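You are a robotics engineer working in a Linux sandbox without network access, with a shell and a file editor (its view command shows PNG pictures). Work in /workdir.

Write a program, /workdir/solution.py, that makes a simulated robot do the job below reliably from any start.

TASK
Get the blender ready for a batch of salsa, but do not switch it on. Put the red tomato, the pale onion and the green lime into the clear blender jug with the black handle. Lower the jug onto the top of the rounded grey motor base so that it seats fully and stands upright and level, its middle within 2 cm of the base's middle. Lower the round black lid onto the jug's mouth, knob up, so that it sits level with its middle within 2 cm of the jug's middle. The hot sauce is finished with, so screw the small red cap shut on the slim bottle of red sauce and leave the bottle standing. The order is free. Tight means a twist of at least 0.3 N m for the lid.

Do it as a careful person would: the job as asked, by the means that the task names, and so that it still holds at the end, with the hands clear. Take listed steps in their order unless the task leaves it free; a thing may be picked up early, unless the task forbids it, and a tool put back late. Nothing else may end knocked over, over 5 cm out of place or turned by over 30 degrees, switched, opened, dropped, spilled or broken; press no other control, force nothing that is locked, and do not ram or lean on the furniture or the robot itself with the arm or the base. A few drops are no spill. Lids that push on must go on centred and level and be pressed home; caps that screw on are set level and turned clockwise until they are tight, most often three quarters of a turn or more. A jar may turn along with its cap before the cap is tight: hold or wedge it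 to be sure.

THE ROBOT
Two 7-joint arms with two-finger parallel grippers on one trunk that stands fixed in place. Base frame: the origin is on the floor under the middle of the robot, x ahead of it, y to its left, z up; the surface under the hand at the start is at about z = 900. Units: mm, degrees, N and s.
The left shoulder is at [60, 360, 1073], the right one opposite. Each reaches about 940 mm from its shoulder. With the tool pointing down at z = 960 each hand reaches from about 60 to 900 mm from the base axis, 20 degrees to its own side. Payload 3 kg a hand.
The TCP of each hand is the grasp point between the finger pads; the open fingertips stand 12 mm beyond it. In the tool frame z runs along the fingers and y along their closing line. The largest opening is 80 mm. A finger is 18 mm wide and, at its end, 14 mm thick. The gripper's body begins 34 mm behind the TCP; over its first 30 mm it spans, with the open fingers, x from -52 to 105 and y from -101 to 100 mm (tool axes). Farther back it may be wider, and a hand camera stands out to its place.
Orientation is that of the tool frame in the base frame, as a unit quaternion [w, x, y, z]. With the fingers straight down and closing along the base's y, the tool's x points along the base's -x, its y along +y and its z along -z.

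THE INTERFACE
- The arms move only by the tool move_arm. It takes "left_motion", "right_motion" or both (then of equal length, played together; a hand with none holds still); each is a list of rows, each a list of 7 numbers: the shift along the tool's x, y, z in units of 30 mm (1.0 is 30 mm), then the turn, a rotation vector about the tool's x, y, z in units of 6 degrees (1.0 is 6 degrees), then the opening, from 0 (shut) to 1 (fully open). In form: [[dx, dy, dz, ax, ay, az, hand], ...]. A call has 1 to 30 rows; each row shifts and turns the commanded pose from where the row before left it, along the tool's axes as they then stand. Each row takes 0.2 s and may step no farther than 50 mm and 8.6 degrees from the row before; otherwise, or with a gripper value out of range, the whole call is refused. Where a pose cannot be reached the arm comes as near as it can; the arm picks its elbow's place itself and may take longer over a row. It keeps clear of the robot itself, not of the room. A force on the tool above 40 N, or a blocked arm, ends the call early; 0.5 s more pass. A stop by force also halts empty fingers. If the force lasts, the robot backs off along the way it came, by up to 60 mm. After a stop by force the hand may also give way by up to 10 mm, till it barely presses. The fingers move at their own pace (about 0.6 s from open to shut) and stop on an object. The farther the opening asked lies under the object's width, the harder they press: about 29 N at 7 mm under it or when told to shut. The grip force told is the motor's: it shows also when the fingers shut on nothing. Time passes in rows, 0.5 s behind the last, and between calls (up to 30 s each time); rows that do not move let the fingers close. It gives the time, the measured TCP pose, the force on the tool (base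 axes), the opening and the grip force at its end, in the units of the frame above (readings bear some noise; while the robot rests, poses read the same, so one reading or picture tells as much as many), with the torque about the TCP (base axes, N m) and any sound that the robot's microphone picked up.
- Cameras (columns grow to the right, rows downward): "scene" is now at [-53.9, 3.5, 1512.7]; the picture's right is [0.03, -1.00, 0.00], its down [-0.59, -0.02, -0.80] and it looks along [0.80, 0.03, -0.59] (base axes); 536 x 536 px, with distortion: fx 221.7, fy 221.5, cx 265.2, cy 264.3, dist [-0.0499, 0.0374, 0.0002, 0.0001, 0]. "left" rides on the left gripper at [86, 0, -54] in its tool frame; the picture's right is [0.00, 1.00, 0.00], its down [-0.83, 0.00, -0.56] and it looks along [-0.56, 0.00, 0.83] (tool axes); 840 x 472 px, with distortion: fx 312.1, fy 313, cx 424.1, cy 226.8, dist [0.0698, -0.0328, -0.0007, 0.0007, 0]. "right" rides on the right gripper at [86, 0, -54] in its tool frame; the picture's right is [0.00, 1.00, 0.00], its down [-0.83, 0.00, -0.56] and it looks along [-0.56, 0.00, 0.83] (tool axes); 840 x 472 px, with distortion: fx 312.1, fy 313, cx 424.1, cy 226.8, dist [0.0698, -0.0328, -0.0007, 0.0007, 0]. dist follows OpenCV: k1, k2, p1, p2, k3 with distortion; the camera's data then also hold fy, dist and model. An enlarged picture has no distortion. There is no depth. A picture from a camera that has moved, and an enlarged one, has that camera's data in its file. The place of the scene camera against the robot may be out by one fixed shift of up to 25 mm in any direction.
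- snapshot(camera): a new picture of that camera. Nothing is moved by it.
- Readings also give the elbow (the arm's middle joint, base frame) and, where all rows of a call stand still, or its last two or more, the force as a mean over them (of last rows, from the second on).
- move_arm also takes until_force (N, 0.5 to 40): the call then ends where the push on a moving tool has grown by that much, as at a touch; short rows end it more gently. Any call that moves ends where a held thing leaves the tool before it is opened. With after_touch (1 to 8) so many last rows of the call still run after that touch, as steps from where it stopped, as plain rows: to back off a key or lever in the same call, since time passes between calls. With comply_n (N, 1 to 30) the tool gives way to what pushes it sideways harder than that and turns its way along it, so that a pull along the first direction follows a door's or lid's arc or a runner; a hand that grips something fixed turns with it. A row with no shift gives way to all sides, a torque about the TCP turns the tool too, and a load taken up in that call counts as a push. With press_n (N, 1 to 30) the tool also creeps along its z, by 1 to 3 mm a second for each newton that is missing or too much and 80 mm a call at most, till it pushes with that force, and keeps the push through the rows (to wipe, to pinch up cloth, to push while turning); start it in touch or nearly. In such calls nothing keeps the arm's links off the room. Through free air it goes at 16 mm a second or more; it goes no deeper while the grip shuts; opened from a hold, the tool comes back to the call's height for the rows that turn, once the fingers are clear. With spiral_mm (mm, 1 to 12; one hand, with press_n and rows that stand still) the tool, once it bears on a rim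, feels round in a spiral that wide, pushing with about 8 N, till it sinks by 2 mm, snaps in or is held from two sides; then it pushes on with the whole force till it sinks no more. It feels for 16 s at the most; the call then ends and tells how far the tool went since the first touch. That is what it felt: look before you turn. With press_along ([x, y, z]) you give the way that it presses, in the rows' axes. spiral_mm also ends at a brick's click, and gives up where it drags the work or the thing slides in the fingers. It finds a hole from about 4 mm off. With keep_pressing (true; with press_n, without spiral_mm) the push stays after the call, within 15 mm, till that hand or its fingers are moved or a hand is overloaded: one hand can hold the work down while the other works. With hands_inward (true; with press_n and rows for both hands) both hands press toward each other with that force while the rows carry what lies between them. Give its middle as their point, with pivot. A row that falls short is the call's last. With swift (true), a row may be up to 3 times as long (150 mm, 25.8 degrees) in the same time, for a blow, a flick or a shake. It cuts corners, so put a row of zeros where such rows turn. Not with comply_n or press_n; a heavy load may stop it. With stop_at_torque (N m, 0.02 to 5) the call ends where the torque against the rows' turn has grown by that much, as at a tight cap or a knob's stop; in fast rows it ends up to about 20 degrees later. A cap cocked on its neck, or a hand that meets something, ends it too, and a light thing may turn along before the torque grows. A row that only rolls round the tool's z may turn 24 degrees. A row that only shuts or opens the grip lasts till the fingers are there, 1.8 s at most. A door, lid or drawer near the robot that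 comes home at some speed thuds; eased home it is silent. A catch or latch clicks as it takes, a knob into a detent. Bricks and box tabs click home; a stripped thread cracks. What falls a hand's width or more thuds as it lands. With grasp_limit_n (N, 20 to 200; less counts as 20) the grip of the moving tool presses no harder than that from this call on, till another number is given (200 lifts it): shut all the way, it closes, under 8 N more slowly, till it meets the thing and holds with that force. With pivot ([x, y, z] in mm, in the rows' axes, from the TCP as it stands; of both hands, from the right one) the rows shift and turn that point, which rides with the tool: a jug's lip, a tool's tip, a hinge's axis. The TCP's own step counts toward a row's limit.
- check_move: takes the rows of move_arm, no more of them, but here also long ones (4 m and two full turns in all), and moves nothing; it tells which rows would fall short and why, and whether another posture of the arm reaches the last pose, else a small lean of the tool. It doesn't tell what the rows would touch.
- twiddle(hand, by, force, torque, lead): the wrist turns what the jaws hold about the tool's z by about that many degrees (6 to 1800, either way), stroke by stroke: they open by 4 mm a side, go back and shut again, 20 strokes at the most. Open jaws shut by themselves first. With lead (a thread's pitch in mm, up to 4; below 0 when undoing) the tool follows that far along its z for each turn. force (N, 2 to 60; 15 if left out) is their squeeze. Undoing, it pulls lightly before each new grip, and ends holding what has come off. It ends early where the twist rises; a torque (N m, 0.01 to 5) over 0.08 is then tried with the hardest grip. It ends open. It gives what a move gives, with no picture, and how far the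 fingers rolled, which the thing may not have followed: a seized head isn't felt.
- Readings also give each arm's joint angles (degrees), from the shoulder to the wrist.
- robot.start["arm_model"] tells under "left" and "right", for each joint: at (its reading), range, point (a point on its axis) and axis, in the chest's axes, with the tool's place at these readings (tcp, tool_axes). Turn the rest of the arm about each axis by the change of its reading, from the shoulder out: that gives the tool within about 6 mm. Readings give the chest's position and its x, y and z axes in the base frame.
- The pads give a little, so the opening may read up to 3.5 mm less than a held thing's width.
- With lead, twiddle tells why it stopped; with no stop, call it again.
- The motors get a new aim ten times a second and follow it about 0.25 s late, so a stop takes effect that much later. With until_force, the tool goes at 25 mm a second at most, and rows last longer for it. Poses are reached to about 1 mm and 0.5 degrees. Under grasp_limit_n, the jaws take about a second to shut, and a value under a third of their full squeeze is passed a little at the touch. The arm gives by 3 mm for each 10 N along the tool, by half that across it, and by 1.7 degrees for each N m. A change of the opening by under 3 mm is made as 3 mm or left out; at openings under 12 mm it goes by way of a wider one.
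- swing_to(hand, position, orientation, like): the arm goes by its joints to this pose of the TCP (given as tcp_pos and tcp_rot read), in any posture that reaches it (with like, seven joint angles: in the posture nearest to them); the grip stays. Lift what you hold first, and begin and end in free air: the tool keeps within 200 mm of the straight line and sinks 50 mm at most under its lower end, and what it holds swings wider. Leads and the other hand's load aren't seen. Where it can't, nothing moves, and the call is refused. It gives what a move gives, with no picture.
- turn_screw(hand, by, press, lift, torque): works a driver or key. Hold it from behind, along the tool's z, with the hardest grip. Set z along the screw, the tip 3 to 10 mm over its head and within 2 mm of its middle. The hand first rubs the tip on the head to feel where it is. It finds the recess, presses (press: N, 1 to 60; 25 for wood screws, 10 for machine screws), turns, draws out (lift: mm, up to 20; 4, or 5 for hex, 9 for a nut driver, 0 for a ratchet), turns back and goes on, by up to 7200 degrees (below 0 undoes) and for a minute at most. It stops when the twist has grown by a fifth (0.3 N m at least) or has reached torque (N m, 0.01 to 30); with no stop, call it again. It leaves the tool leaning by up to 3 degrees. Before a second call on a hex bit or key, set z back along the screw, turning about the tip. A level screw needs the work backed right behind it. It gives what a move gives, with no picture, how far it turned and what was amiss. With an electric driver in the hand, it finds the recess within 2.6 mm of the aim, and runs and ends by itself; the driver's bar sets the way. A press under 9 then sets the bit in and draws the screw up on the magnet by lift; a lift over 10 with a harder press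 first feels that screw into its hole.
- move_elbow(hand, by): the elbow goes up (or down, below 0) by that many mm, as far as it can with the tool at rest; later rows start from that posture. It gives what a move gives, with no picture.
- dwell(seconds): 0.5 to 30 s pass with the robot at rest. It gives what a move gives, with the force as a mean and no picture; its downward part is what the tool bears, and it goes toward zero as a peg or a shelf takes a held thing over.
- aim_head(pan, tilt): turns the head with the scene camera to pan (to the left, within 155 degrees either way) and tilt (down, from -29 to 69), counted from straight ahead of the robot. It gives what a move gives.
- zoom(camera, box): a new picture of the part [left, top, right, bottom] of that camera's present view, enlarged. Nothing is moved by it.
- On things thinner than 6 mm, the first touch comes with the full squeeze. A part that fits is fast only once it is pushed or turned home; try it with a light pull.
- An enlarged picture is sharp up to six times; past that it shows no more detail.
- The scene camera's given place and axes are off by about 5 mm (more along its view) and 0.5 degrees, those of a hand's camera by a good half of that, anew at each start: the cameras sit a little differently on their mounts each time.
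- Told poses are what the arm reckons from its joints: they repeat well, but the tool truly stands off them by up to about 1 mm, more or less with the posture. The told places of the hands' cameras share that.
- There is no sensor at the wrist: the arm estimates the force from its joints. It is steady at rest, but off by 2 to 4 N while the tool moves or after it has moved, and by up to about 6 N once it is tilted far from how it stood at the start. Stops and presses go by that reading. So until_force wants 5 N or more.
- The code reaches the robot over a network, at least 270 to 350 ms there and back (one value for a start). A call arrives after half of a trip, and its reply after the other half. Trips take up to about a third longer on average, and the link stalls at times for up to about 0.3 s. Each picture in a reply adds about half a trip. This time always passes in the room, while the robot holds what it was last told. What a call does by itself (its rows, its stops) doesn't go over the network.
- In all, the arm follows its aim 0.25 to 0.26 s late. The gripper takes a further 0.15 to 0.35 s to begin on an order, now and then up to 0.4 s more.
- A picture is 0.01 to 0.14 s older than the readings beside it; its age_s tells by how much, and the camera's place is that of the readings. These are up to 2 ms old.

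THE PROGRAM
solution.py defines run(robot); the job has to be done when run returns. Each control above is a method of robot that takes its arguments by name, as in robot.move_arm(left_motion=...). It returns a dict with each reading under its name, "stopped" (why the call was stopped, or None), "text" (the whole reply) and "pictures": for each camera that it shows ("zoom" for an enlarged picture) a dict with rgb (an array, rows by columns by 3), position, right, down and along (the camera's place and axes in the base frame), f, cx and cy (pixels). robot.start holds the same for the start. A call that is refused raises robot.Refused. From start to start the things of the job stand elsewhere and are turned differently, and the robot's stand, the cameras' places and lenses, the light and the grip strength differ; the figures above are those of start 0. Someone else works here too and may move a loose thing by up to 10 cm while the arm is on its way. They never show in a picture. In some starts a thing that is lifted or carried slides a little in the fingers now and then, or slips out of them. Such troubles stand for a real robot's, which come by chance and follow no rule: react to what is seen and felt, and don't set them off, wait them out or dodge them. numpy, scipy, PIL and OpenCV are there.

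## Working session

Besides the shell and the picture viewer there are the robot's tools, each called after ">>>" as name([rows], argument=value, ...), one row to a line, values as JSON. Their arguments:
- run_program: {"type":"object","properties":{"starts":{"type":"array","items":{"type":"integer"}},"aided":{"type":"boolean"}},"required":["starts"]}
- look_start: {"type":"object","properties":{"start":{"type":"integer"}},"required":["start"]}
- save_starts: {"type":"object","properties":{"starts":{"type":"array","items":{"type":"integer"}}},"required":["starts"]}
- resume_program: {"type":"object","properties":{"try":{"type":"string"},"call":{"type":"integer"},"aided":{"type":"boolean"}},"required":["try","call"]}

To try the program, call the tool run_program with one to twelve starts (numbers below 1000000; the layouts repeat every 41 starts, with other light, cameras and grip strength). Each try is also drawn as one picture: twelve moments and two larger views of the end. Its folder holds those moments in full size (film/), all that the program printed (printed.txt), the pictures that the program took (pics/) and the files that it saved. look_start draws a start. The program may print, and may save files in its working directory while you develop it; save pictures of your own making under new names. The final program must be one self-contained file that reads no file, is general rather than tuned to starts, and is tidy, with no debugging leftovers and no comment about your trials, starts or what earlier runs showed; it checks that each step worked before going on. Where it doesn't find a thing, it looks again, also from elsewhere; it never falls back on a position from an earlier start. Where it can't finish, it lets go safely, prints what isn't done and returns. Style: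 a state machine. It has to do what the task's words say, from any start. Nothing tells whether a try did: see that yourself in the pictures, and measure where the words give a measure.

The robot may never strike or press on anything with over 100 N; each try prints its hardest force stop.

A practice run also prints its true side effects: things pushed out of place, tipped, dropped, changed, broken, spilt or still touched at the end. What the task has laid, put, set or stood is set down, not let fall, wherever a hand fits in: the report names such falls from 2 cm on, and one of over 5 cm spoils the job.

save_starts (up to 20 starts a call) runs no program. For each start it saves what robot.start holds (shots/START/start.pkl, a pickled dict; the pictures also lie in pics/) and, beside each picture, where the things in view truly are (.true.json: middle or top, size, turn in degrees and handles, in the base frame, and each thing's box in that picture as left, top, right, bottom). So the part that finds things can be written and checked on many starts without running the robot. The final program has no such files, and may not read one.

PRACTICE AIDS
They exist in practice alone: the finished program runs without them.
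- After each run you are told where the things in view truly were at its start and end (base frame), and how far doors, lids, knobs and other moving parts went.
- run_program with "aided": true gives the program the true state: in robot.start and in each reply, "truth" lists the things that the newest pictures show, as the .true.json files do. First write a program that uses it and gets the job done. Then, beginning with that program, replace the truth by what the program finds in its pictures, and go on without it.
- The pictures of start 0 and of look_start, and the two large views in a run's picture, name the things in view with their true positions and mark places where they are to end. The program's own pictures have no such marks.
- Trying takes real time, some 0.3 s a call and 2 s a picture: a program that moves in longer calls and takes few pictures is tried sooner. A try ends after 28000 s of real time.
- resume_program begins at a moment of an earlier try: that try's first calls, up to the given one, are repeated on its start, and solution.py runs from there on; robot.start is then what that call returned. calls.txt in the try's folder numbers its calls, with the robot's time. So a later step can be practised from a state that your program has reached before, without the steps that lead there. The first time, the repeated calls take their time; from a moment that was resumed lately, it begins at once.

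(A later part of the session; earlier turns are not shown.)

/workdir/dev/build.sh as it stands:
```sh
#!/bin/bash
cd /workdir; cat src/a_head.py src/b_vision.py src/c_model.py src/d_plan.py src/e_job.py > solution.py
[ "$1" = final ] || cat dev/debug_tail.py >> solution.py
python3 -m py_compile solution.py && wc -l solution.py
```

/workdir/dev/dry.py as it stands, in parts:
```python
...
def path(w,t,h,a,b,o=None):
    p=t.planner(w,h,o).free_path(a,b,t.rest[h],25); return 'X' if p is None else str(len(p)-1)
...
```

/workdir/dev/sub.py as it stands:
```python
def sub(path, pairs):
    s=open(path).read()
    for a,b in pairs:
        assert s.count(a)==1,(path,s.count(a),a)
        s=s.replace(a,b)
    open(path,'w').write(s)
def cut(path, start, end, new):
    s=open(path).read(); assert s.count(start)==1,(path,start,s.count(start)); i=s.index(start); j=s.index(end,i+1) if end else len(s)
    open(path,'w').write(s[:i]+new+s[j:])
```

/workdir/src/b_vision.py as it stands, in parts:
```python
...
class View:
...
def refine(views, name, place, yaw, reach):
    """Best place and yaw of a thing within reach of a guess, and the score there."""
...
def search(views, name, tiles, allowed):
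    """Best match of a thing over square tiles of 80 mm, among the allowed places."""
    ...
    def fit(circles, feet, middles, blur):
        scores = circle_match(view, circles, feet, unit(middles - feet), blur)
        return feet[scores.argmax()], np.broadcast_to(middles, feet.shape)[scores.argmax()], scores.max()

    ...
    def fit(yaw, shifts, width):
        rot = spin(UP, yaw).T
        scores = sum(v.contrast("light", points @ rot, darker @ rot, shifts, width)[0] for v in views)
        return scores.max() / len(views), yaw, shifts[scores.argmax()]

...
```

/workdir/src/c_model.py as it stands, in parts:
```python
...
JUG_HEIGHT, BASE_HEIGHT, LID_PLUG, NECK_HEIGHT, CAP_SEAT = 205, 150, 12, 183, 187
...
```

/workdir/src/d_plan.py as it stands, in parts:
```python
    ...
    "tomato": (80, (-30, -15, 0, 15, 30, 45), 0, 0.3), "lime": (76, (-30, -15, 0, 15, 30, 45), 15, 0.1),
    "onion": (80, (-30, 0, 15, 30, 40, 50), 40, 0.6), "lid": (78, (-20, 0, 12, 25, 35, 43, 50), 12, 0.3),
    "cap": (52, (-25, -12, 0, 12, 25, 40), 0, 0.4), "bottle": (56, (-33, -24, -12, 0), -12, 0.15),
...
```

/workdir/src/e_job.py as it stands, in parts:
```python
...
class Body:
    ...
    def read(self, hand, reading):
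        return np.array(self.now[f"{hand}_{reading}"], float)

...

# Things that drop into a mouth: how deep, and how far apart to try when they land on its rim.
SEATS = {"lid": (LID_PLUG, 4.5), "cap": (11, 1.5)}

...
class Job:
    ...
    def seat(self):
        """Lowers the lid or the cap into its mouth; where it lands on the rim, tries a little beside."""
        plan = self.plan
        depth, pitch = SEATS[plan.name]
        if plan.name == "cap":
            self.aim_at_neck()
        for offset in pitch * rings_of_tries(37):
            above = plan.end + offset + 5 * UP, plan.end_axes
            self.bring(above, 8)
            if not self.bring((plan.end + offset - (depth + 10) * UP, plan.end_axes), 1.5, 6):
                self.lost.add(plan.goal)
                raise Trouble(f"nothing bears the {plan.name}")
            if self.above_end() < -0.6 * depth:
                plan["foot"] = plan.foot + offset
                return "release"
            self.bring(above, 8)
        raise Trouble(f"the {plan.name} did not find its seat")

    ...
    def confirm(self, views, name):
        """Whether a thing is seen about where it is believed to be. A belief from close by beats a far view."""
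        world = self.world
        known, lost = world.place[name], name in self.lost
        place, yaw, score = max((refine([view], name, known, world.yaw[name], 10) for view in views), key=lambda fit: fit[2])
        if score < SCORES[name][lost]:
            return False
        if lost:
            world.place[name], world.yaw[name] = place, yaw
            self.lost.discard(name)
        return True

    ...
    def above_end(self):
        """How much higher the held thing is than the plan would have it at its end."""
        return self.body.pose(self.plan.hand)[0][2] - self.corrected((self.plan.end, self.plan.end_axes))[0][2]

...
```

```bash
cd /workdir; cat src/c_model.py; cat dev/debug_tail.py
```

```text
# ---------------------------------------------------------------- the arms and the room

JUG_HEIGHT, BASE_HEIGHT, LID_PLUG, NECK_HEIGHT, CAP_SEAT = 205, 150, 12, 183, 187


def hand_balls(opening):
    """Balls (x, y, z, radius) in the tool frame that fill the gripper, its camera and the flange."""
    balls = [(-41, 0, -57, 14), (-41, 0, -71, 14), (91, 0, -66, 27), (60, 0, -82, 14),
             (0, 0, -128, 46), (0, 0, -160, 46)]
    for side in (-1, 1):
        balls += [(0, side * (opening / 2 + y), z, r) for y, z, r in ((7, 3.5, 9), (12, -11, 10), (14, -26, 11))]
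        balls += [(0, side * 70, -126, 30)]
    balls += [(x, y, -44, 10) for x in (-10, 10) for y in np.linspace(-92, 92, 12)]
    balls += [(0, y, z, r) for z, r in ((-62, 24), (-88, 27)) for y in np.linspace(r - 102, 102 - r, 6)]
    return np.array(balls, float)


class Arm:
    """Kinematics of one arm, for many postures at once."""

    def __init__(self, start, hand):
        model, chest = start["arm_model"][hand], np.array(start["chest axes"], float)
        self.rest = np.array(model["at"], float)
        self.low, self.high = np.array(model["range"], float).T
        self.point = start["chest position"] + np.array(model["point"]) @ chest
        self.axis = unit(np.array(model["axis"]) @ chest)
        self.tcp = start["chest position"] + np.array(model["tcp"]) @ chest
        self.tool = Rotation.from_matrix((np.array(model["tool_axes"]) @ chest).T).as_matrix()
        self.shoulder = self.point[0]
        p, a, flange = self.point, self.axis, self.tcp - 207 * self.tool[:, 2]
        forearm, inner = a[4] * np.sign((p[3] - p[4]) @ a[4]), -a[5] * np.sign(p[0, 1])
        balls = [(2, p[0] + t * (p[2] - p[0]), 72) for t in (0.3, 0.65, 1)]
        balls += [(3, p[3] + s * a[3], 70) for s in (-40, 40)]
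        balls += [(4, p[4] + s * forearm, 66) for s in (310, 230, 160)]
        balls += [(4, p[4] + s * forearm + t * inner, r) for s, r in ((85, 56), (0, 60)) for t in (0, 68)]
        balls += [(5, flange, 54), (5, flange - 42 * self.tool[:, 2], 50), (5, (flange + p[4]) / 2, 58)]
        self.link, self.ball, self.radius = (np.array(column) for column in zip(*balls))

    def frames(self, q):
        rot, shift = np.eye(3), np.zeros(3)
        rots, shifts = [], []
        for j in range(7):
            turn = spin(self.axis[j], q[:, j] - self.rest[j])
            shift = shift + apply(rot, self.point[j] - turn @ self.point[j])
            rot = rot @ turn
            rots.append(rot)
            shifts.append(shift)
        return np.stack(rots, 1), np.stack(shifts, 1)

    def pose(self, q):
        rot, shift = self.frames(q)
        return rot[:, 6] @ self.tcp + shift[:, 6], rot[:, 6] @ self.tool

    def link_balls(self, q):
        rot, shift = self.frames(q)
        return apply(rot[:, self.link], self.ball) + shift[:, self.link]

    def follow(self, q, place, axes, rounds, free_roll=False):
        """Least joint motion towards the poses; gives the postures and how far they miss."""
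        for _ in range(rounds):
            rot, shift = self.frames(q)
            tcp, axis = rot[:, 6] @ self.tcp + shift[:, 6], apply(rot, self.axis)
            lever = tcp[:, None] - apply(rot, self.point) - shift
            jac = np.concatenate([np.cross(axis, lever) / 300, axis], 2)
            miss = np.hstack([(place - tcp) / 300, rotvec(axes @ (rot[:, 6] @ self.tool).swapaxes(1, 2))])
            step = (jac @ np.linalg.solve(jac.swapaxes(1, 2) @ jac + 3e-4 * np.eye(6), miss[..., None]))[..., 0]
            q = q + np.degrees(step) * np.minimum(1, 0.5 / (np.abs(step).max(1, keepdims=True) + 1e-9))
            if free_roll:
                middle = (self.low[6] + self.high[6]) / 2
                q[:, 6] = middle + wrap(q[:, 6] - middle)
            q = np.clip(q, self.low, self.high)
        return q, 300 * norm(miss)

    def postures(self, place, axes, rng):
        """One posture for each pose, found from a random elbow-up one."""
        q = rng.normal((0, 20, 0, 90, 0, 70, 0), (0, 15, 30, 15, 45, 20, 0), (len(place), 7))
        q[:, 0] = self.axis[0, 2] * bearing(place - self.shoulder) - 0.8 * q[:, 2]
        roll = rotvec(self.pose(q)[1].swapaxes(1, 2) @ axes)[:, 2]
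        q[:, 6] += np.degrees(roll) * np.sign(self.axis[6] @ self.tool[:, 2])
        return self.follow(q, place, axes, 22, free_roll=True)

    def slack(self, q):
        """Degrees left to the nearest joint limit, or to the stretched elbow."""
        return np.minimum(np.minimum(q - self.low, self.high - q).min(1), q[:, 3] - 27)


# Furniture as boxes in the room's frame: microwave, its dial, its handle, wall, wall cupboard, its handles, oven.
BOXES = np.array([((72, 602, 0), (465, 1102, 1192)), ((56, 625, 0), (78, 700, 1090)),
                  ((22, 722, 0), (78, 772, 1180)), ((645, -2000, 0), (900, 2000, 2500)),
                  ((372, 140, 1492), (900, 1060, 2500)), ((350, 500, 1540), (400, 630, 2500)),
                  ((0, -1500, 0), (900, -640, 1285))], np.float32)

# Each thing as upright rings about its foot: (offset along its yaw, inner and outer radius, bottom, top).
RINGS = {
    "tomato": [(0, 0, 33, 0, 54)], "lime": [(0, 0, 28, 0, 46)], "onion": [(0, 0, 37, 0, 58), (0, 0, 15, 0, 78)],
    "lid": [(0, 0, 74, 0, 24), (0, 0, 26, 0, 39)], "cap": [(0, 0, 14, 0, 18)],
    "bottle": [(0, 0, 24, 0, 115), (0, 0, 15, 0, 188)],
    "base": [(0, 0, 85, 0, 115), (0, 0, 73, 0, 150)], "dial": [(0, 0, 104, 65, 105)],
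    "jug": [(0, 0, 63, 0, 110), (0, 64, 68.5, 60, 205)],
    "handle": [(106, 0, 11, 80, 188), (85, 0, 11, 168, 188), (85, 0, 11, 65, 100)],
}
OWNERS = {"handle": "jug", "dial": "base"}


def circle_of_balls(count, offset, height, radius):
    return [(*(offset * heading(a))[:2], height, radius) for a in np.arange(count) * 360 / count]


# Each thing as balls about its foot, for when it is carried.
LOADS = {
    "tomato": [(0, 0, 27, 33)], "lime": [(0, 0, 25, 28)], "onion": [(0, 0, 35, 38)], "cap": [(0, 0, 12, 14)],
    "lid": circle_of_balls(16, 63, 11, 11) + circle_of_balls(6, 30, 14, 14),
    "bottle": circle_of_balls(5, 14, 10, 10) + [(0, 0, h, 25) for h in (35, 65, 95, 125)],
    "jug": circle_of_balls(10, 40, 12, 12) + circle_of_balls(8, 38, 52, 25)
           + [(0, 0, h, 68) for h in (100, 135, 170)] + [(106, 0, h, 13) for h in (90, 115, 140, 175)],
}


class World:
    """Where the room and the things are believed to be."""

    def __init__(self):
        self.origin, self.turn = np.zeros(3), 0.0
        self.place, self.yaw, self.cap_mouth = {}, {}, -UP

    def to_room(self, points):
        return (points - self.origin) @ spin(UP, self.turn)

    def from_room(self, points):
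        return points @ spin(UP, -self.turn) + self.origin

    def on_counter(self, points, margin=0):
        x, y = np.moveaxis(self.to_room(points)[..., :2], -1, 0)
        beside = (y < 606 - margin) | (x < 76 - margin)
        return (x > margin) & (x < 680 - margin) & (y > margin) & (y < 800) & beside

    def supposing(self, name, place):
        other = copy.deepcopy(self)
        other.place[name] = place
        return other

    def with_blender_ready(self):
        other = self.supposing("jug", self.place["base"] + BASE_HEIGHT * UP)
        other.place = {name: place for name, place in other.place.items() if name not in FRUITS}
        other.place["lid"], other.yaw["lid"] = other.place["jug"] + (JUG_HEIGHT - LID_PLUG) * UP, 0
        other.yaw["jug"] = bearing(other.place["base"] - other.place["bottle"])
        return other

    def rings(self, skip=()):
        """The things and the post of the head as rings: x, y, inner and outer radius, bottom, top, least gap.

        The base's dial may face any way, so its ring is only to be avoided where that can be done."""
        rings = [(-54, 0, 0, 90, 0, 1600, -np.inf)]
        for name, parts in RINGS.items():
            owner = OWNERS.get(name, name)
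            if owner in self.place and name not in skip:
                foot, ahead = self.place[owner], heading(self.yaw[owner])
                rings += [(*(foot + d * ahead)[:2], r0, r1, foot[2] + h0, foot[2] + h1, 4 if name == "dial" else -np.inf)
                          for d, r0, r1, h0, h1 in parts]
        return rings

    def free_spots(self, name, radius):
        """Places on the counter with room for a thing, and the gap around it at each."""
        room = grid(np.arange(radius + 25, 340, 20), np.arange(radius + 25, 590 - radius, 20), [COUNTER])
        if "base" in self.place:
            x, y, _ = self.to_room(self.place["base"])
            room = room[(room[:, 0] < x) | (np.abs(room[:, 1] - y) > radius + 100)]  # off the base's cord
        spots = self.from_room(room)
        gap = np.full(len(spots), 150.0)
        for x, y, _, outer, *_ in self.rings(held(name)):
            gap = np.minimum(gap, norm(spots[:, :2] - (x, y)) - outer - radius)
        return spots[gap > 12], gap[gap > 12]

    def clearance(self, centres, radii, rings, others=None):
        """Least gap, for each row of balls, to the room, the rings and other balls; 60 counts as far."""
        points = centres.reshape(-1, 3).astype(np.float32)
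        radius = np.broadcast_to(radii, centres.shape[:2]).ravel().astype(np.float32)
        gap = np.minimum(4 * (points[:, 2] - radius - COUNTER), 60)
        room = self.to_room(points).astype(np.float32).T
        x, y, z = np.ascontiguousarray(points.T)
        reach = radius + 60
        for low, high in BOXES:
            out = [np.maximum(np.maximum(low[i] - room[i], room[i] - high[i]), 0) for i in range(3)]
            gap = np.minimum(gap, np.sqrt(out[0] ** 2 + out[1] ** 2 + out[2] ** 2) - radius)
        for cx, cy, r0, r1, z0, z1, least in rings:
            near = np.flatnonzero((z - reach < z1) & (np.abs(y - cy) < reach + r1))
            rho = np.hypot(x[near] - cx, y[near] - cy)
            out = np.hypot(np.maximum(np.maximum(r0 - rho, rho - r1), 0),
                           np.maximum(np.maximum(z0 - z[near], z[near] - z1), 0))
            gap[near] = np.minimum(gap[near], np.maximum(out - radius[near], least))
        if others is not None:
            low, high = others[:, :3].min(0) - 130, others[:, :3].max(0) + 130
            near = np.flatnonzero(((points > low - radius[:, None]) & (points < high + radius[:, None])).all(1))
            for ball in others.astype(np.float32):
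                gap[near] = np.minimum(gap[near], norm(points[near] - ball[:3]) - ball[3] - radius[near])
        return gap.reshape(centres.shape[:2]).min(1)


# ======== practice-only logging
import json, time, os
np.set_printoptions(precision=1, suppress=True, linewidth=220)
_N={'tomato':'tomato','onion':'onion','lime':'lime','lid':'blender lid','jug':'blender jug','base':'blender','bottle':'hot sauce bottle','cap':'lid','cap top':'lid','cap lying':'lid','cap on':'hot sauce bottle','bottle side':'hot sauce bottle','neck':'hot sauce bottle'}
_log=open('log.txt','w'); _T={}; _n=[0]; _shots={}; _clock=[0]
def L(*a): print(f'{_n[0]:3d} {_clock[0]:6.1f}',*a,file=_log,flush=True)
def _tp(n):
    t=_T.get(_N[n])
    if t is None: return None
    p=np.array(t['centre'],float)
    if n=='jug': p=p-25*heading(t['yaw'])
    p[2]=t['foot_top_z'][0]; return p
_call=Body.call
def _c(self,control,**a):
    _n[0]+=1
    try: r=_call(self,control,**a)
    except Trouble as e: L('REFUSED',e); raise
    _clock[0]=self.now['clock']
    if control=='snapshot':
        _T.clear()
        for t in self.now.get('truth') or []: _T[t['name']]=t
        h=a['camera']; _shots[_n[0]]=dict(hand=h,shift=list(map(float,self.shift[h])),cast=list(map(float,self.cast[h])),truth=dict(_T),pos=self.now[h+'_tcp_pos'],rot=self.now[h+'_tcp_rot'],opening=self.now[h+'_opening'])
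        json.dump(_shots,open('shots.json','w'))
    else:
        h=a.get('hand') or ('left' if 'left_motion' in a else 'right')
        L('   ',control,h,self.read(h,'tcp_pos'),'op',self.read(h,'opening'),'gf',self.read(h,'grip_force'),'F',self.read(h,'ft_force'),'q',self.posture(h).round().astype(int),('dq %.0f'%np.abs(self.posture(h)-a['like']).max()) if 'like' in a else '',(r or '')[:110], {k:v for k,v in self.now.items() if k in('fingers rolled','strokes')} or '',[l for l in self.now['text'].split('\n') if not l.startswith(('left','right','clock','chest','head','stopped'))] or '')
    return r
Body.call=_c
_refine=refine; _quiet=[0]
def refine(views,name,place,yaw,reach):
    r=_refine(views,name,place,yaw,reach)
    if not _quiet[0]:
        t=_tp(name); L('  SEE',name,'%.2f'%r[2],'at',r[0],'moved',r[0]-place,'err',None if t is None else r[0]-t,'tilt',_T.get(_N[name],{}).get('tilt'))
    else: _sc.append('%s %.2f'%(name,r[2]) if reach==10 else '')
    return r
_sc=[]
_sl=slide_in_fingers
def slide_in_fingers(view,name,foot):
    r=_sl(view,name,foot); t=_tp(name); L('  SEE slide',name,'%.2f'%r[1],'drop',r[0],'belief err',None if t is None else foot-t,'tilt',_T.get(_N[name],{}).get('tilt')); return r
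_lc=lie_of_cap
def lie_of_cap(view,place,mouth,reach):
    r=_lc(view,place,mouth,reach); L('  SEE lie',mouth,'->',r[1]); return r
_sj=standing_jug
def standing_jug(view,foot,reach,filled):
    r=_sj(view,foot,reach,filled); t=_tp('jug'); L('  SEE jug rim','F' if filled else 'E','%.2f'%r[1],'at',r[0],'moved',r[0]-foot,'err',None if t is None else r[0]-t,'tilt',_T.get(_N['jug'],{}).get('tilt')); return r
_hj=hanging_jug
def hanging_jug(view,middle,drop,last):
    r=_hj(view,middle,drop,last); t=_T.get(_N['jug'],{}); R=Rotation.from_rotvec(np.cross(UP,r[1])).as_matrix(); L('  SEE jug hanging','%.2f'%r[2],'at',r[0],'lean %.1f'%np.degrees(np.arccos(r[1][2])),'middle err',None if not t else r[0]+R@(102.5*UP+25*heading(t['yaw']))-t['centre'],'tilt',t.get('tilt')); return r
_fj=fruit_in_jug
def fruit_in_jug(view,name,foot):
    r=_fj(view,name,foot); L('  SEE in jug',name,'%.2f'%r); return r
_ft=Job.find_things
def _f(self,views,names):
    _quiet[0]=1; _ft(self,views,names); _quiet[0]=0
    L('  FOUND',' '.join(f'{n}{(self.world.place[n]-_tp(n)).round().astype(int)}' if _tp(n) is not None else f'{n}@{self.world.place[n].round().astype(int)}' for n in self.world.place),'lost',self.lost); L('  CONF',' '.join(x for x in _sc if x)); _sc.clear()
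Job.find_things=_f
_search=search
def search(views,name,tiles,allowed):
    r=_search(views,name,tiles,allowed); t=_tp(name); L('  SEARCH',name,len(views),'%.2f'%r[2],r[0],'true',t); return r
def _wrap(name):
    f=getattr(Job,name)
    def g(self):
        t0=time.process_time(); L(name.upper())
        try: r=f(self)
        except Trouble as e: L('TROUBLE',name,e); raise
        if name=='orient': L('room',self.world.origin,self.world.turn,self.body.shift)
        if name=='choose' and r=='reach':
            p=self.plan; L('PLAN',self.steps[0],p.name,'->',p.goal,p.hand,'cost %.0f'%p.cost,'lean',p.get('lean'),'place',p.place,'end',p.get('end'),'cpu %.0f'%(time.process_time()-t0))
        return r
    setattr(Job,name,g)
for _s in 'orient survey choose reach grasp carry lower seat release screw recover give_up report'.split(): _wrap(_s)
```

```bash
cd /workdir; cat > dev/lidseat.py <<'E'
import re,glob,sys
import numpy as np
for f in sorted(glob.glob('runs/0[34]*_start*/log.txt')):
    L=open(f).read().split('\n'); on=False; out=[]; end=None; slides=[]
    for l in L:
        if ' PLAN ' in l:
            if out: print(f.split('/')[1],slides,out)
            out=[]; slides=[]; on=False
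            m=re.search(r'lid -> jug.*end \[([^\]]*)\]',l); end=None if not m else float(m.group(1).split()[2])
        if end and 'SEE slide' in l:
            m=re.search(r'lid ([\d.-]+) drop ([\d.-]+)',l); 
            if m: slides.append((m.group(1),m.group(2)))
        if end and l.endswith('SEAT'): on=True
        if on and 'as much as was asked' in l or on and 'grown' in l:
            m=re.search(r'move_arm \w+ \[([^\]]*)\]',l); out.append(round(float(m.group(1).split()[2])-end,1))
        if l.endswith('RELEASE'): on=False
    if out: print(f.split('/')[1],slides,out)
E
python3 dev/lidseat.py | cut -c1-200 | tail -70
```

```text
038_start10 [('0.76', '2.0'), ('0.50', '-1.5'), ('0.60', '0.5'), ('0.60', '-0.5')] [-12.0]
038_start11 [('0.74', '2.0'), ('0.72', '1.5'), ('0.73', '1.0')] [-11.7]
038_start12 [('0.73', '3.0'), ('0.58', '-1.0'), ('0.56', '1.0')] [-11.7]
038_start13 [('0.54', '4.0'), ('0.65', '-1.5'), ('0.71', '-1.0'), ('0.67', '-0.5')] [-12.2]
038_start14 [('0.54', '0.5'), ('0.52', '1.0'), ('0.48', '1.0')] [-12.3]
038_start15 [('0.71', '-1.5'), ('0.58', '-3.0'), ('0.67', '-3.0')] [-11.7]
038_start16 [('0.72', '-1.0'), ('0.66', '-0.5'), ('0.70', '0.5')] [-12.6]
038_start7 [('0.69', '-0.5'), ('0.56', '-0.5'), ('0.55', '-0.5')] [-11.7]
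039_start17 [('0.66', '-0.5'), ('0.56', '-1.0'), ('0.65', '-0.5')] [-12.5]
039_start18 [('0.63', '-2.5'), ('0.70', '-1.0'), ('0.79', '-1.5')] [-12.3]
039_start19 [('0.77', '-2.0'), ('0.63', '-2.0'), ('0.75', '-2.0')] [-11.9]
039_start20 [('0.78', '-1.0'), ('0.53', '5.0'), ('0.72', '-3.0')] [-8.6]
039_start21 [('0.70', '0.0'), ('0.61', '1.5'), ('0.72', '1.5'), ('0.68', '2.5')] [-11.7]
039_start22 [('0.85', '-1.0'), ('0.53', '-3.0'), ('0.76', '-0.5'), ('0.76', '0.5')] [-11.9]
039_start23 [('0.79', '-1.0'), ('0.71', '-2.0'), ('0.84', '0.5'), ('0.73', '2.5')] [-12.5]
039_start24 [('0.75', '0.0'), ('0.73', '1.0'), ('0.63', '4.5')] [-8.6]
039_start25 [('0.84', '2.5'), ('0.62', '3.0'), ('0.50', '4.0')] [-11.4]
039_start26 [('0.85', '-1.0'), ('0.70', '-1.5'), ('0.72', '-1.0'), ('0.73', '1.0')] [-12.2]
039_start27 [('0.80', '2.5'), ('0.54', '3.5'), ('0.57', '1.0'), ('0.57', '1.5')] [-11.8]
039_start28 [('0.80', '0.5'), ('0.59', '1.0'), ('0.52', '3.5'), ('0.51', '2.5')] [-11.7]
047_start29 [('0.63', '-3.0'), ('0.51', '-3.0'), ('0.54', '-1.5')] [-12.0]
047_start30 [('0.68', '4.0'), ('0.63', '2.0'), ('0.62', '-1.0'), ('0.66', '0.0')] [-11.4]
047_start31 [('0.64', '3.5'), ('0.47', '-2.0'), ('0.52', '-0.5'), ('0.52', '-0.5')] [-11.9]
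047_start32 [('0.76', '-1.0'), ('0.64', '-1.5'), ('0.80', '-0.5')] [-12.0]
047_start33 [('0.79', '-1.0'), ('0.73', '0.0'), ('0.74', '0.0'), ('0.74', '1.5')] [-12.2]
047_start34 [('0.64', '-2.5'), ('0.69', '-1.5'), ('0.79', '-2.0'), ('0.74', '-1.0')] [-13.0]
047_start35 [('0.84', '-1.5'), ('0.56', '3.0'), ('0.80', '0.5')] [-11.8]
047_start36 [('0.78', '1.0'), ('0.51', '-1.5'), ('0.58', '1.0'), ('0.55', '0.0')] [-12.4]
047_start37 [('0.67', '0.0'), ('0.65', '-0.5'), ('0.76', '-1.0')] [-11.7]
047_start38 [('0.81', '0.0'), ('0.61', '-1.0'), ('0.81', '-0.5')] [-11.8]
047_start39 [('0.66', '-2.5'), ('0.52', '0.5'), ('0.77', '0.5')] [-11.8]
047_start40 [('0.68', '3.5'), ('0.48', '4.5'), ('0.51', '-1.5')] [-12.2]
048_start0 [('0.80', '-1.0'), ('0.53', '-1.5'), ('0.65', '3.0')] [-12.3]
048_start1 [('0.85', '2.5'), ('0.54', '-1.0'), ('0.59', '1.5'), ('0.54', '1.0')] [-11.4]
048_start2 [('0.52', '5.0'), ('0.44', '-2.0'), ('0.48', '5.0')] [-5.0]
048_start20 [('0.77', '0.5'), ('0.69', '-3.0'), ('0.75', '-2.5'), ('0.77', '-3.0')] [-12.9]
048_start29 [('0.63', '1.5'), ('0.47', '-2.0'), ('0.52', '4.5')] [-6.6, -6.2, -6.3, -5.7, -6.2, -6.1, -5.8, -4.6, -4.7, -5.1, 3.5, 5.0, -5.5, -4.5, -3.4, 5.3, 0.3, -4.9, -5.8, -3.9, -3.7, 5.5, 5.6, 5.
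048_start29 [('0.48', '6.0'), ('0.46', '-2.0'), ('0.45', '0.0'), ('0.46', '-2.5')] [0.9, 0.9, 0.3, 0.5, 0.4, -11.6]
048_start3 [('0.69', '1.0'), ('0.67', '-1.5'), ('0.73', '-0.5'), ('0.72', '0.0')] [-12.5]
048_start34 [('0.68', '-3.0'), ('0.79', '-1.5'), ('0.81', '-1.5')] [-13.6]
048_start35 [('0.79', '0.5'), ('0.65', '1.5'), ('0.84', '2.0'), ('0.83', '1.5')] [-11.6]
048_start38 [('0.84', '0.5'), ('0.44', '4.0'), ('0.52', '-2.5')] [-12.2]
048_start4 [('0.67', '0.5'), ('0.57', '4.0'), ('0.66', '-0.5')] [-12.0]
048_start5 [('0.65', '2.5'), ('0.62', '-2.0'), ('0.66', '-1.5'), ('0.62', '-1.5')] [-12.9]
048_start6 [('0.79', '-1.5'), ('0.67', '-1.0'), ('0.79', '-1.0')] [-11.5]
```

```bash
cd /workdir; grep -H "PLAN.* lid ->" runs/0[34][0-9]_start*/log.txt | sed 's/runs\///; s/\/log.txt//' | awk '{print $1,$6,$7,$8,$9,$10,$11,$12,$13}' | sort -k9 -n | awk '{print}' | head -30; cat dev/dry.py dev/par.sh
```

```text
038_start10:221 -> jug right cost 16 lean 12.0 place
038_start11:163 -> jug right cost 33 lean 43.0 place
038_start12:180 -> jug right cost 28 lean 25.0 place
038_start13:102 -> jug right cost 41 lean -20.0 place
038_start14:168 -> jug right cost 18 lean 0.0 place
038_start15:101 -> jug right cost 23 lean 25.0 place
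038_start16:108 -> jug right cost 24 lean 25.0 place
038_start7:202 -> jug right cost 16 lean 12.0 place
038_start7:224 -> jug right cost 17 lean 12.0 place
039_start17:104 -> jug right cost 25 lean 25.0 place
039_start18:136 -> jug right cost 90 lean 50.0 place
039_start19:105 -> jug right cost 32 lean 43.0 place
039_start20:105 -> jug right cost 29 lean 25.0 place
039_start21:104 -> jug right cost 35 lean 50.0 place
039_start22:111 -> jug right cost 23 lean 35.0 place
039_start22:124 -> jug right cost 22 lean 35.0 place
039_start23:103 -> jug right cost 40 lean 35.0 place
039_start24:107 -> jug left cost 18 lean 0.0 place
039_start25:110 -> jug right cost 12 lean 12.0 place
039_start26:103 -> jug right cost 33 lean 35.0 place
039_start27:108 -> jug right cost 35 lean 25.0 place
039_start28:255 -> jug right cost 13 lean 12.0 place
047_start29:512 -> jug right cost 18 lean 12.0 place
047_start30:105 -> jug right cost 23 lean 25.0 place
047_start31:178 -> jug right cost 15 lean 12.0 place
047_start32:132 -> jug left cost 40 lean 43.0 place
047_start32:150 -> jug left cost 33 lean 50.0 place
047_start33:102 -> jug right cost 34 lean 50.0 place
047_start34:117 -> jug right cost 46 lean 50.0 place
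047_start35:1410 -> jug right cost 34 lean 43.0 place
exec(open('/workdir/dev/vlib.py').read())
for f in ('c_model','d_plan'): exec(compile(open(f'/workdir/src/{f}.py').read(),f,'exec'))
rooms=pickle.load(open('/workdir/dev/rooms.pkl','rb'))
def setup(s):
    d=pickle.load(open(f'/workdir/shots/{s}/start.pkl','rb')); T=truth(s); w=World(); w.origin,w.turn=rooms[s]
    if 'microwave time dial' in T and s!=32: w.origin=flat(np.array(T['microwave time dial']['centre'])-(67,661,0)); w.turn=0
    for n in NAMES:
        p=true_place(T,n); w.place[n]=p if p is not None else w.from_room(np.array([334,49,900.])); w.yaw[n]=T.get(NAMES[n],{}).get('yaw',0)
    t=Tactics(d); t.aim_rest(w.from_room(np.array([250,300,900.])))
    return d,w,t
def path(w,t,h,a,b,o=None):
    p=t.planner(w,h,o).free_path(a,b,t.rest[h],25); return 'X' if p is None else str(len(p)-1)
if __name__=='__main__':
  for s in map(int,sys.argv[1:]):
    d,w,t=setup(s); t0=time.time(); out=f'{s:2d} '; home=w.place['bottle']
    B,S=('jug',)+FRUITS+('lid',),('cap','screw','home')
    for step in S+B if t.sauce_goes_first(w) else B+S:
        if step=='home' and norm(w.place['bottle']-home)<35: continue
        if step=='screw':
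            p=t.screwing(w,3)
            if p is None: out+='SCREW-NONE '
            else: out+=f'hold:{p.hand[0]}{p.cost:.0f}[{path(w,t,p.hand,t.rest[p.hand],p.q_before)}{path(w,t,OTHER[p.hand],t.rest[OTHER[p.hand]],p.turn.q_before,p.q)}] '
            continue
        for k in range(4):
            if step=='jug': p=t.onto_base(w)
            elif step=='lid': p=t.onto_jug(w)
            elif step=='cap': p=t.onto_bottle(w)
            elif step=='home': p=t.back_to(w,'bottle',home)
            else: p=t.into_jug(w,step)
            if p is None: out+=f'{step[:3].upper()}-NONE '; break
            a=path(w,t,p.hand,t.rest[p.hand],p.q_before)
            w.place[p.name]=p.foot; w.yaw[p.name]+=p.turn
            if p.name in FRUITS and p.goal=='jug' or p.goal=='bottle': del w.place[p.name]
            if p.name=='lid' and p.goal=='jug': w.place['lid']=p.foot-12*UP
            q=t.arms[p.hand].follow(p.q_end[None],(p.end-60*p.end_axes[:,2])[None],p.end_axes[None],8)[0][0]
            out+=f'{p.name[:3]}{">" if p.goal=="counter" else ""}:{p.hand[0]}{p.cost:.0f}/{p.lean:.0f}[{a}{path(w,t,p.hand,q,t.rest[p.hand])}] '
            if p.goal!='counter': break
    print(out,f'{time.time()-t0:.0f}s',flush=True)
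#!/bin/bash
# par.sh script args... : splits args over two processes
export OMP_NUM_THREADS=1 OPENBLAS_NUM_THREADS=1; s=$1; shift; a=(); b=(); i=0
for x in "$@"; do if (( i%2 )); then b+=($x); else a+=($x); fi; ((i++)); done
python3 $s "${a[@]}" > /tmp/a.txt 2>&1 & python3 $s "${b[@]}" > /tmp/b.txt 2>&1; wait; cat /tmp/a.txt /tmp/b.txt | sort -n
```

```bash
cd /workdir; grep -H "PLAN.* lid ->" runs/0[234][0-9]_start*/log.txt | grep "lean -20" | cut -c1-200; grep -H "PLAN.* lid ->" runs/0[234][0-9]_start*/log.txt | wc -l; grep -n "SEE lid\|PLAN.* lid\|TROUBLE" runs/048_start2/log.txt | cut -c1-170 | tail -40;  grep -n "SEE lid\|PLAN.* lid\|TROUBLE" runs/038_start13/log.txt | cut -c1-170 | tail
```

```text
runs/020_start2/log.txt:121  251.9 PLAN jug lid -> jug right cost 66 lean -20.0 place [688.7 225.2 940.9] end [ 645.3  -20.1 1295.9] cpu 1
runs/038_start13/log.txt:102  228.2 PLAN jug lid -> jug right cost 41 lean -20.0 place [566.2 227.  940.9] end [ 700.5  -58.1 1295.9] cpu 2
runs/048_start2/log.txt:229  484.1 PLAN jug lid -> jug right cost 65 lean -20.0 place [688.7 225.  940.9] end [ 644.8  -19.4 1295.9] cpu 1
runs/048_start2/log.txt:244  508.0 PLAN jug lid -> jug left cost 80 lean -20.0 place [688.6 230.9 940.9] end [ 644.8  -19.4 1295.9] cpu 15
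runs/048_start2/log.txt:257  544.6 PLAN jug lid -> jug right cost 76 lean -20.0 place [689.  229.4 940.9] end [ 644.8  -19.4 1295.9] cpu 14
63
143: 95  200.7 TROUBLE carry the tomato is not in the hand
379:229  484.1 PLAN jug lid -> jug right cost 65 lean -20.0 place [688.7 225.  940.9] end [ 644.8  -19.4 1295.9] cpu 1
385:234  492.6   SEE lid 0.46 at [686.3 225.  900. ] moved [-2.3  0.   0. ] err [-3.7 -2.   0. ] tilt 0
387:236  496.7   SEE lid 0.32 at [693.3 238.  900. ] moved [ 7. 13.  0.] err [ 3.3 11.   0. ] tilt 0
388:236  496.7 TROUBLE reach the lid is not where it was expected
403:244  508.0 PLAN jug lid -> jug left cost 80 lean -20.0 place [688.6 230.9 940.9] end [ 644.8  -19.4 1295.9] cpu 15
408:248  530.6   SEE lid 0.50 at [690.9 222.9 900. ] moved [ 2.3 -8.   0. ] err [ 0.9 -4.1  0. ] tilt 0
410:250  534.5   SEE lid 0.38 at [691.4 237.1 900. ] moved [ 0.5 14.3  0. ] err [ 1.4 10.1  0. ] tilt 0
411:250  534.5 TROUBLE reach the lid is not where it was expected
425:257  544.6 PLAN jug lid -> jug right cost 76 lean -20.0 place [689.  229.4 940.9] end [ 644.8  -19.4 1295.9] cpu 14
432:263  570.5   SEE lid 0.44 at [689. 220. 900.] moved [ 0.  -9.3  0. ] err [-1. -7.  0.] tilt 0
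434:265  575.1   SEE lid 0.35 at [687.2 224.2 900. ] moved [-1.8  4.1  0. ] err [-2.8 -2.8  0. ] tilt 0
436:267  577.8   SEE lid 0.42 at [679.4 223.1 900. ] moved [-7.8 -1.   0. ] err [-10.6  -3.9   0. ] tilt 0
454:281  602.9   SEE lid 0.72 at [ 645.9  -18.3 1243. ] moved [1.1 1.1 0. ] err [-0.1 -2.3  0. ] tilt 0
150:102  228.2 PLAN jug lid -> jug right cost 41 lean -20.0 place [566.2 227.  940.9] end [ 700.5  -58.1 1295.9] cpu 2
155:106  237.2   SEE lid 0.54 at [567.2 223.1 900. ] moved [ 1.  -3.9  0. ] err [-0.8 -2.9  0. ] tilt 0
157:108  241.0   SEE lid 0.38 at [567.5 223.9 900. ] moved [0.3 0.8 0. ] err [-0.5 -2.1  0. ] tilt 0
159:110  243.7   SEE lid 0.41 at [570.2 217.6 900. ] moved [ 2.8 -6.3  0. ] err [ 2.2 -8.4  0. ] tilt 0
177:124  267.9   SEE lid 0.85 at [ 701.2  -58.5 1243. ] moved [ 0.7 -0.4  0. ] err [ 0.2 -0.5  0. ] tilt 0
291:222  418.9 TROUBLE seat the cap did not find its seat
```

```bash
cd /workdir; python3 - <<'E'
import sys; sys.path.insert(0,'dev')
from sub import sub
sub('src/d_plan.py',[('"lid": (78, (-20, 0, 12, 25, 35, 43, 50), 12, 0.3)','"lid": (78, (-10, 0, 12, 25, 35, 43, 50), 12, 0.3)')])
sub('src/e_job.py',[
('''# Things that drop into a mouth: how deep, and how far apart to try when they land on its rim.
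SEATS = {"lid": (LID_PLUG, 4.5), "cap": (11, 1.5)}''','''# Things that drop into a mouth: how deep, what depth shows that they are in, and how far apart to try on its rim.
SEATS = {"lid": (LID_PLUG, 4.5, 4.5), "cap": (11, 6.6, 1.5)}'''),
('depth, pitch = SEATS[plan.name]','depth, enough, pitch = SEATS[plan.name]'),
('if self.above_end() < -0.6 * depth:','if self.above_end() < -enough:'),
('''        place, yaw, score = max((refine([view], name, known, world.yaw[name], 10) for view in views), key=lambda fit: fit[2])
''','''        fits = [refine([view], name, known, world.yaw[name], 22 if lost else 10) for view in views]
        place, yaw, score = max(fits, key=lambda fit: fit[2])
'''),
])
E
dev/par.sh dev/dry.py 2 13 2 13
```

```text
 2 jug:l28/-20[21] oni:r42/40[21] lim:r44/-15[11] tom:r33/0[11] lid:l66/25[21] cap:r29/-25[11] hold:l6[21]  17s
 2 jug:l28/-20[21] oni:r42/40[21] lim:r44/-15[11] tom:r33/0[11] lid:l66/25[21] cap:r29/-25[11] hold:l6[21]  20s
13 jug:l51/38[11] oni:r43/40[21] lim:r44/0[11] tom:r37/0[11] lid:r46/35[21] bot>:r13/-12[11] cap:r25/0[11] hold:l9[21] bot:r4/-12[11]  37s
13 jug:l51/38[11] oni:r43/40[21] lim:r44/0[11] tom:r37/0[11] lid:r46/35[21] bot>:r13/-12[11] cap:r25/0[11] hold:l9[21] bot:r4/-12[11]  39s
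```

```bash
cd /workdir; dev/build.sh
```

```text
1727 solution.py
```

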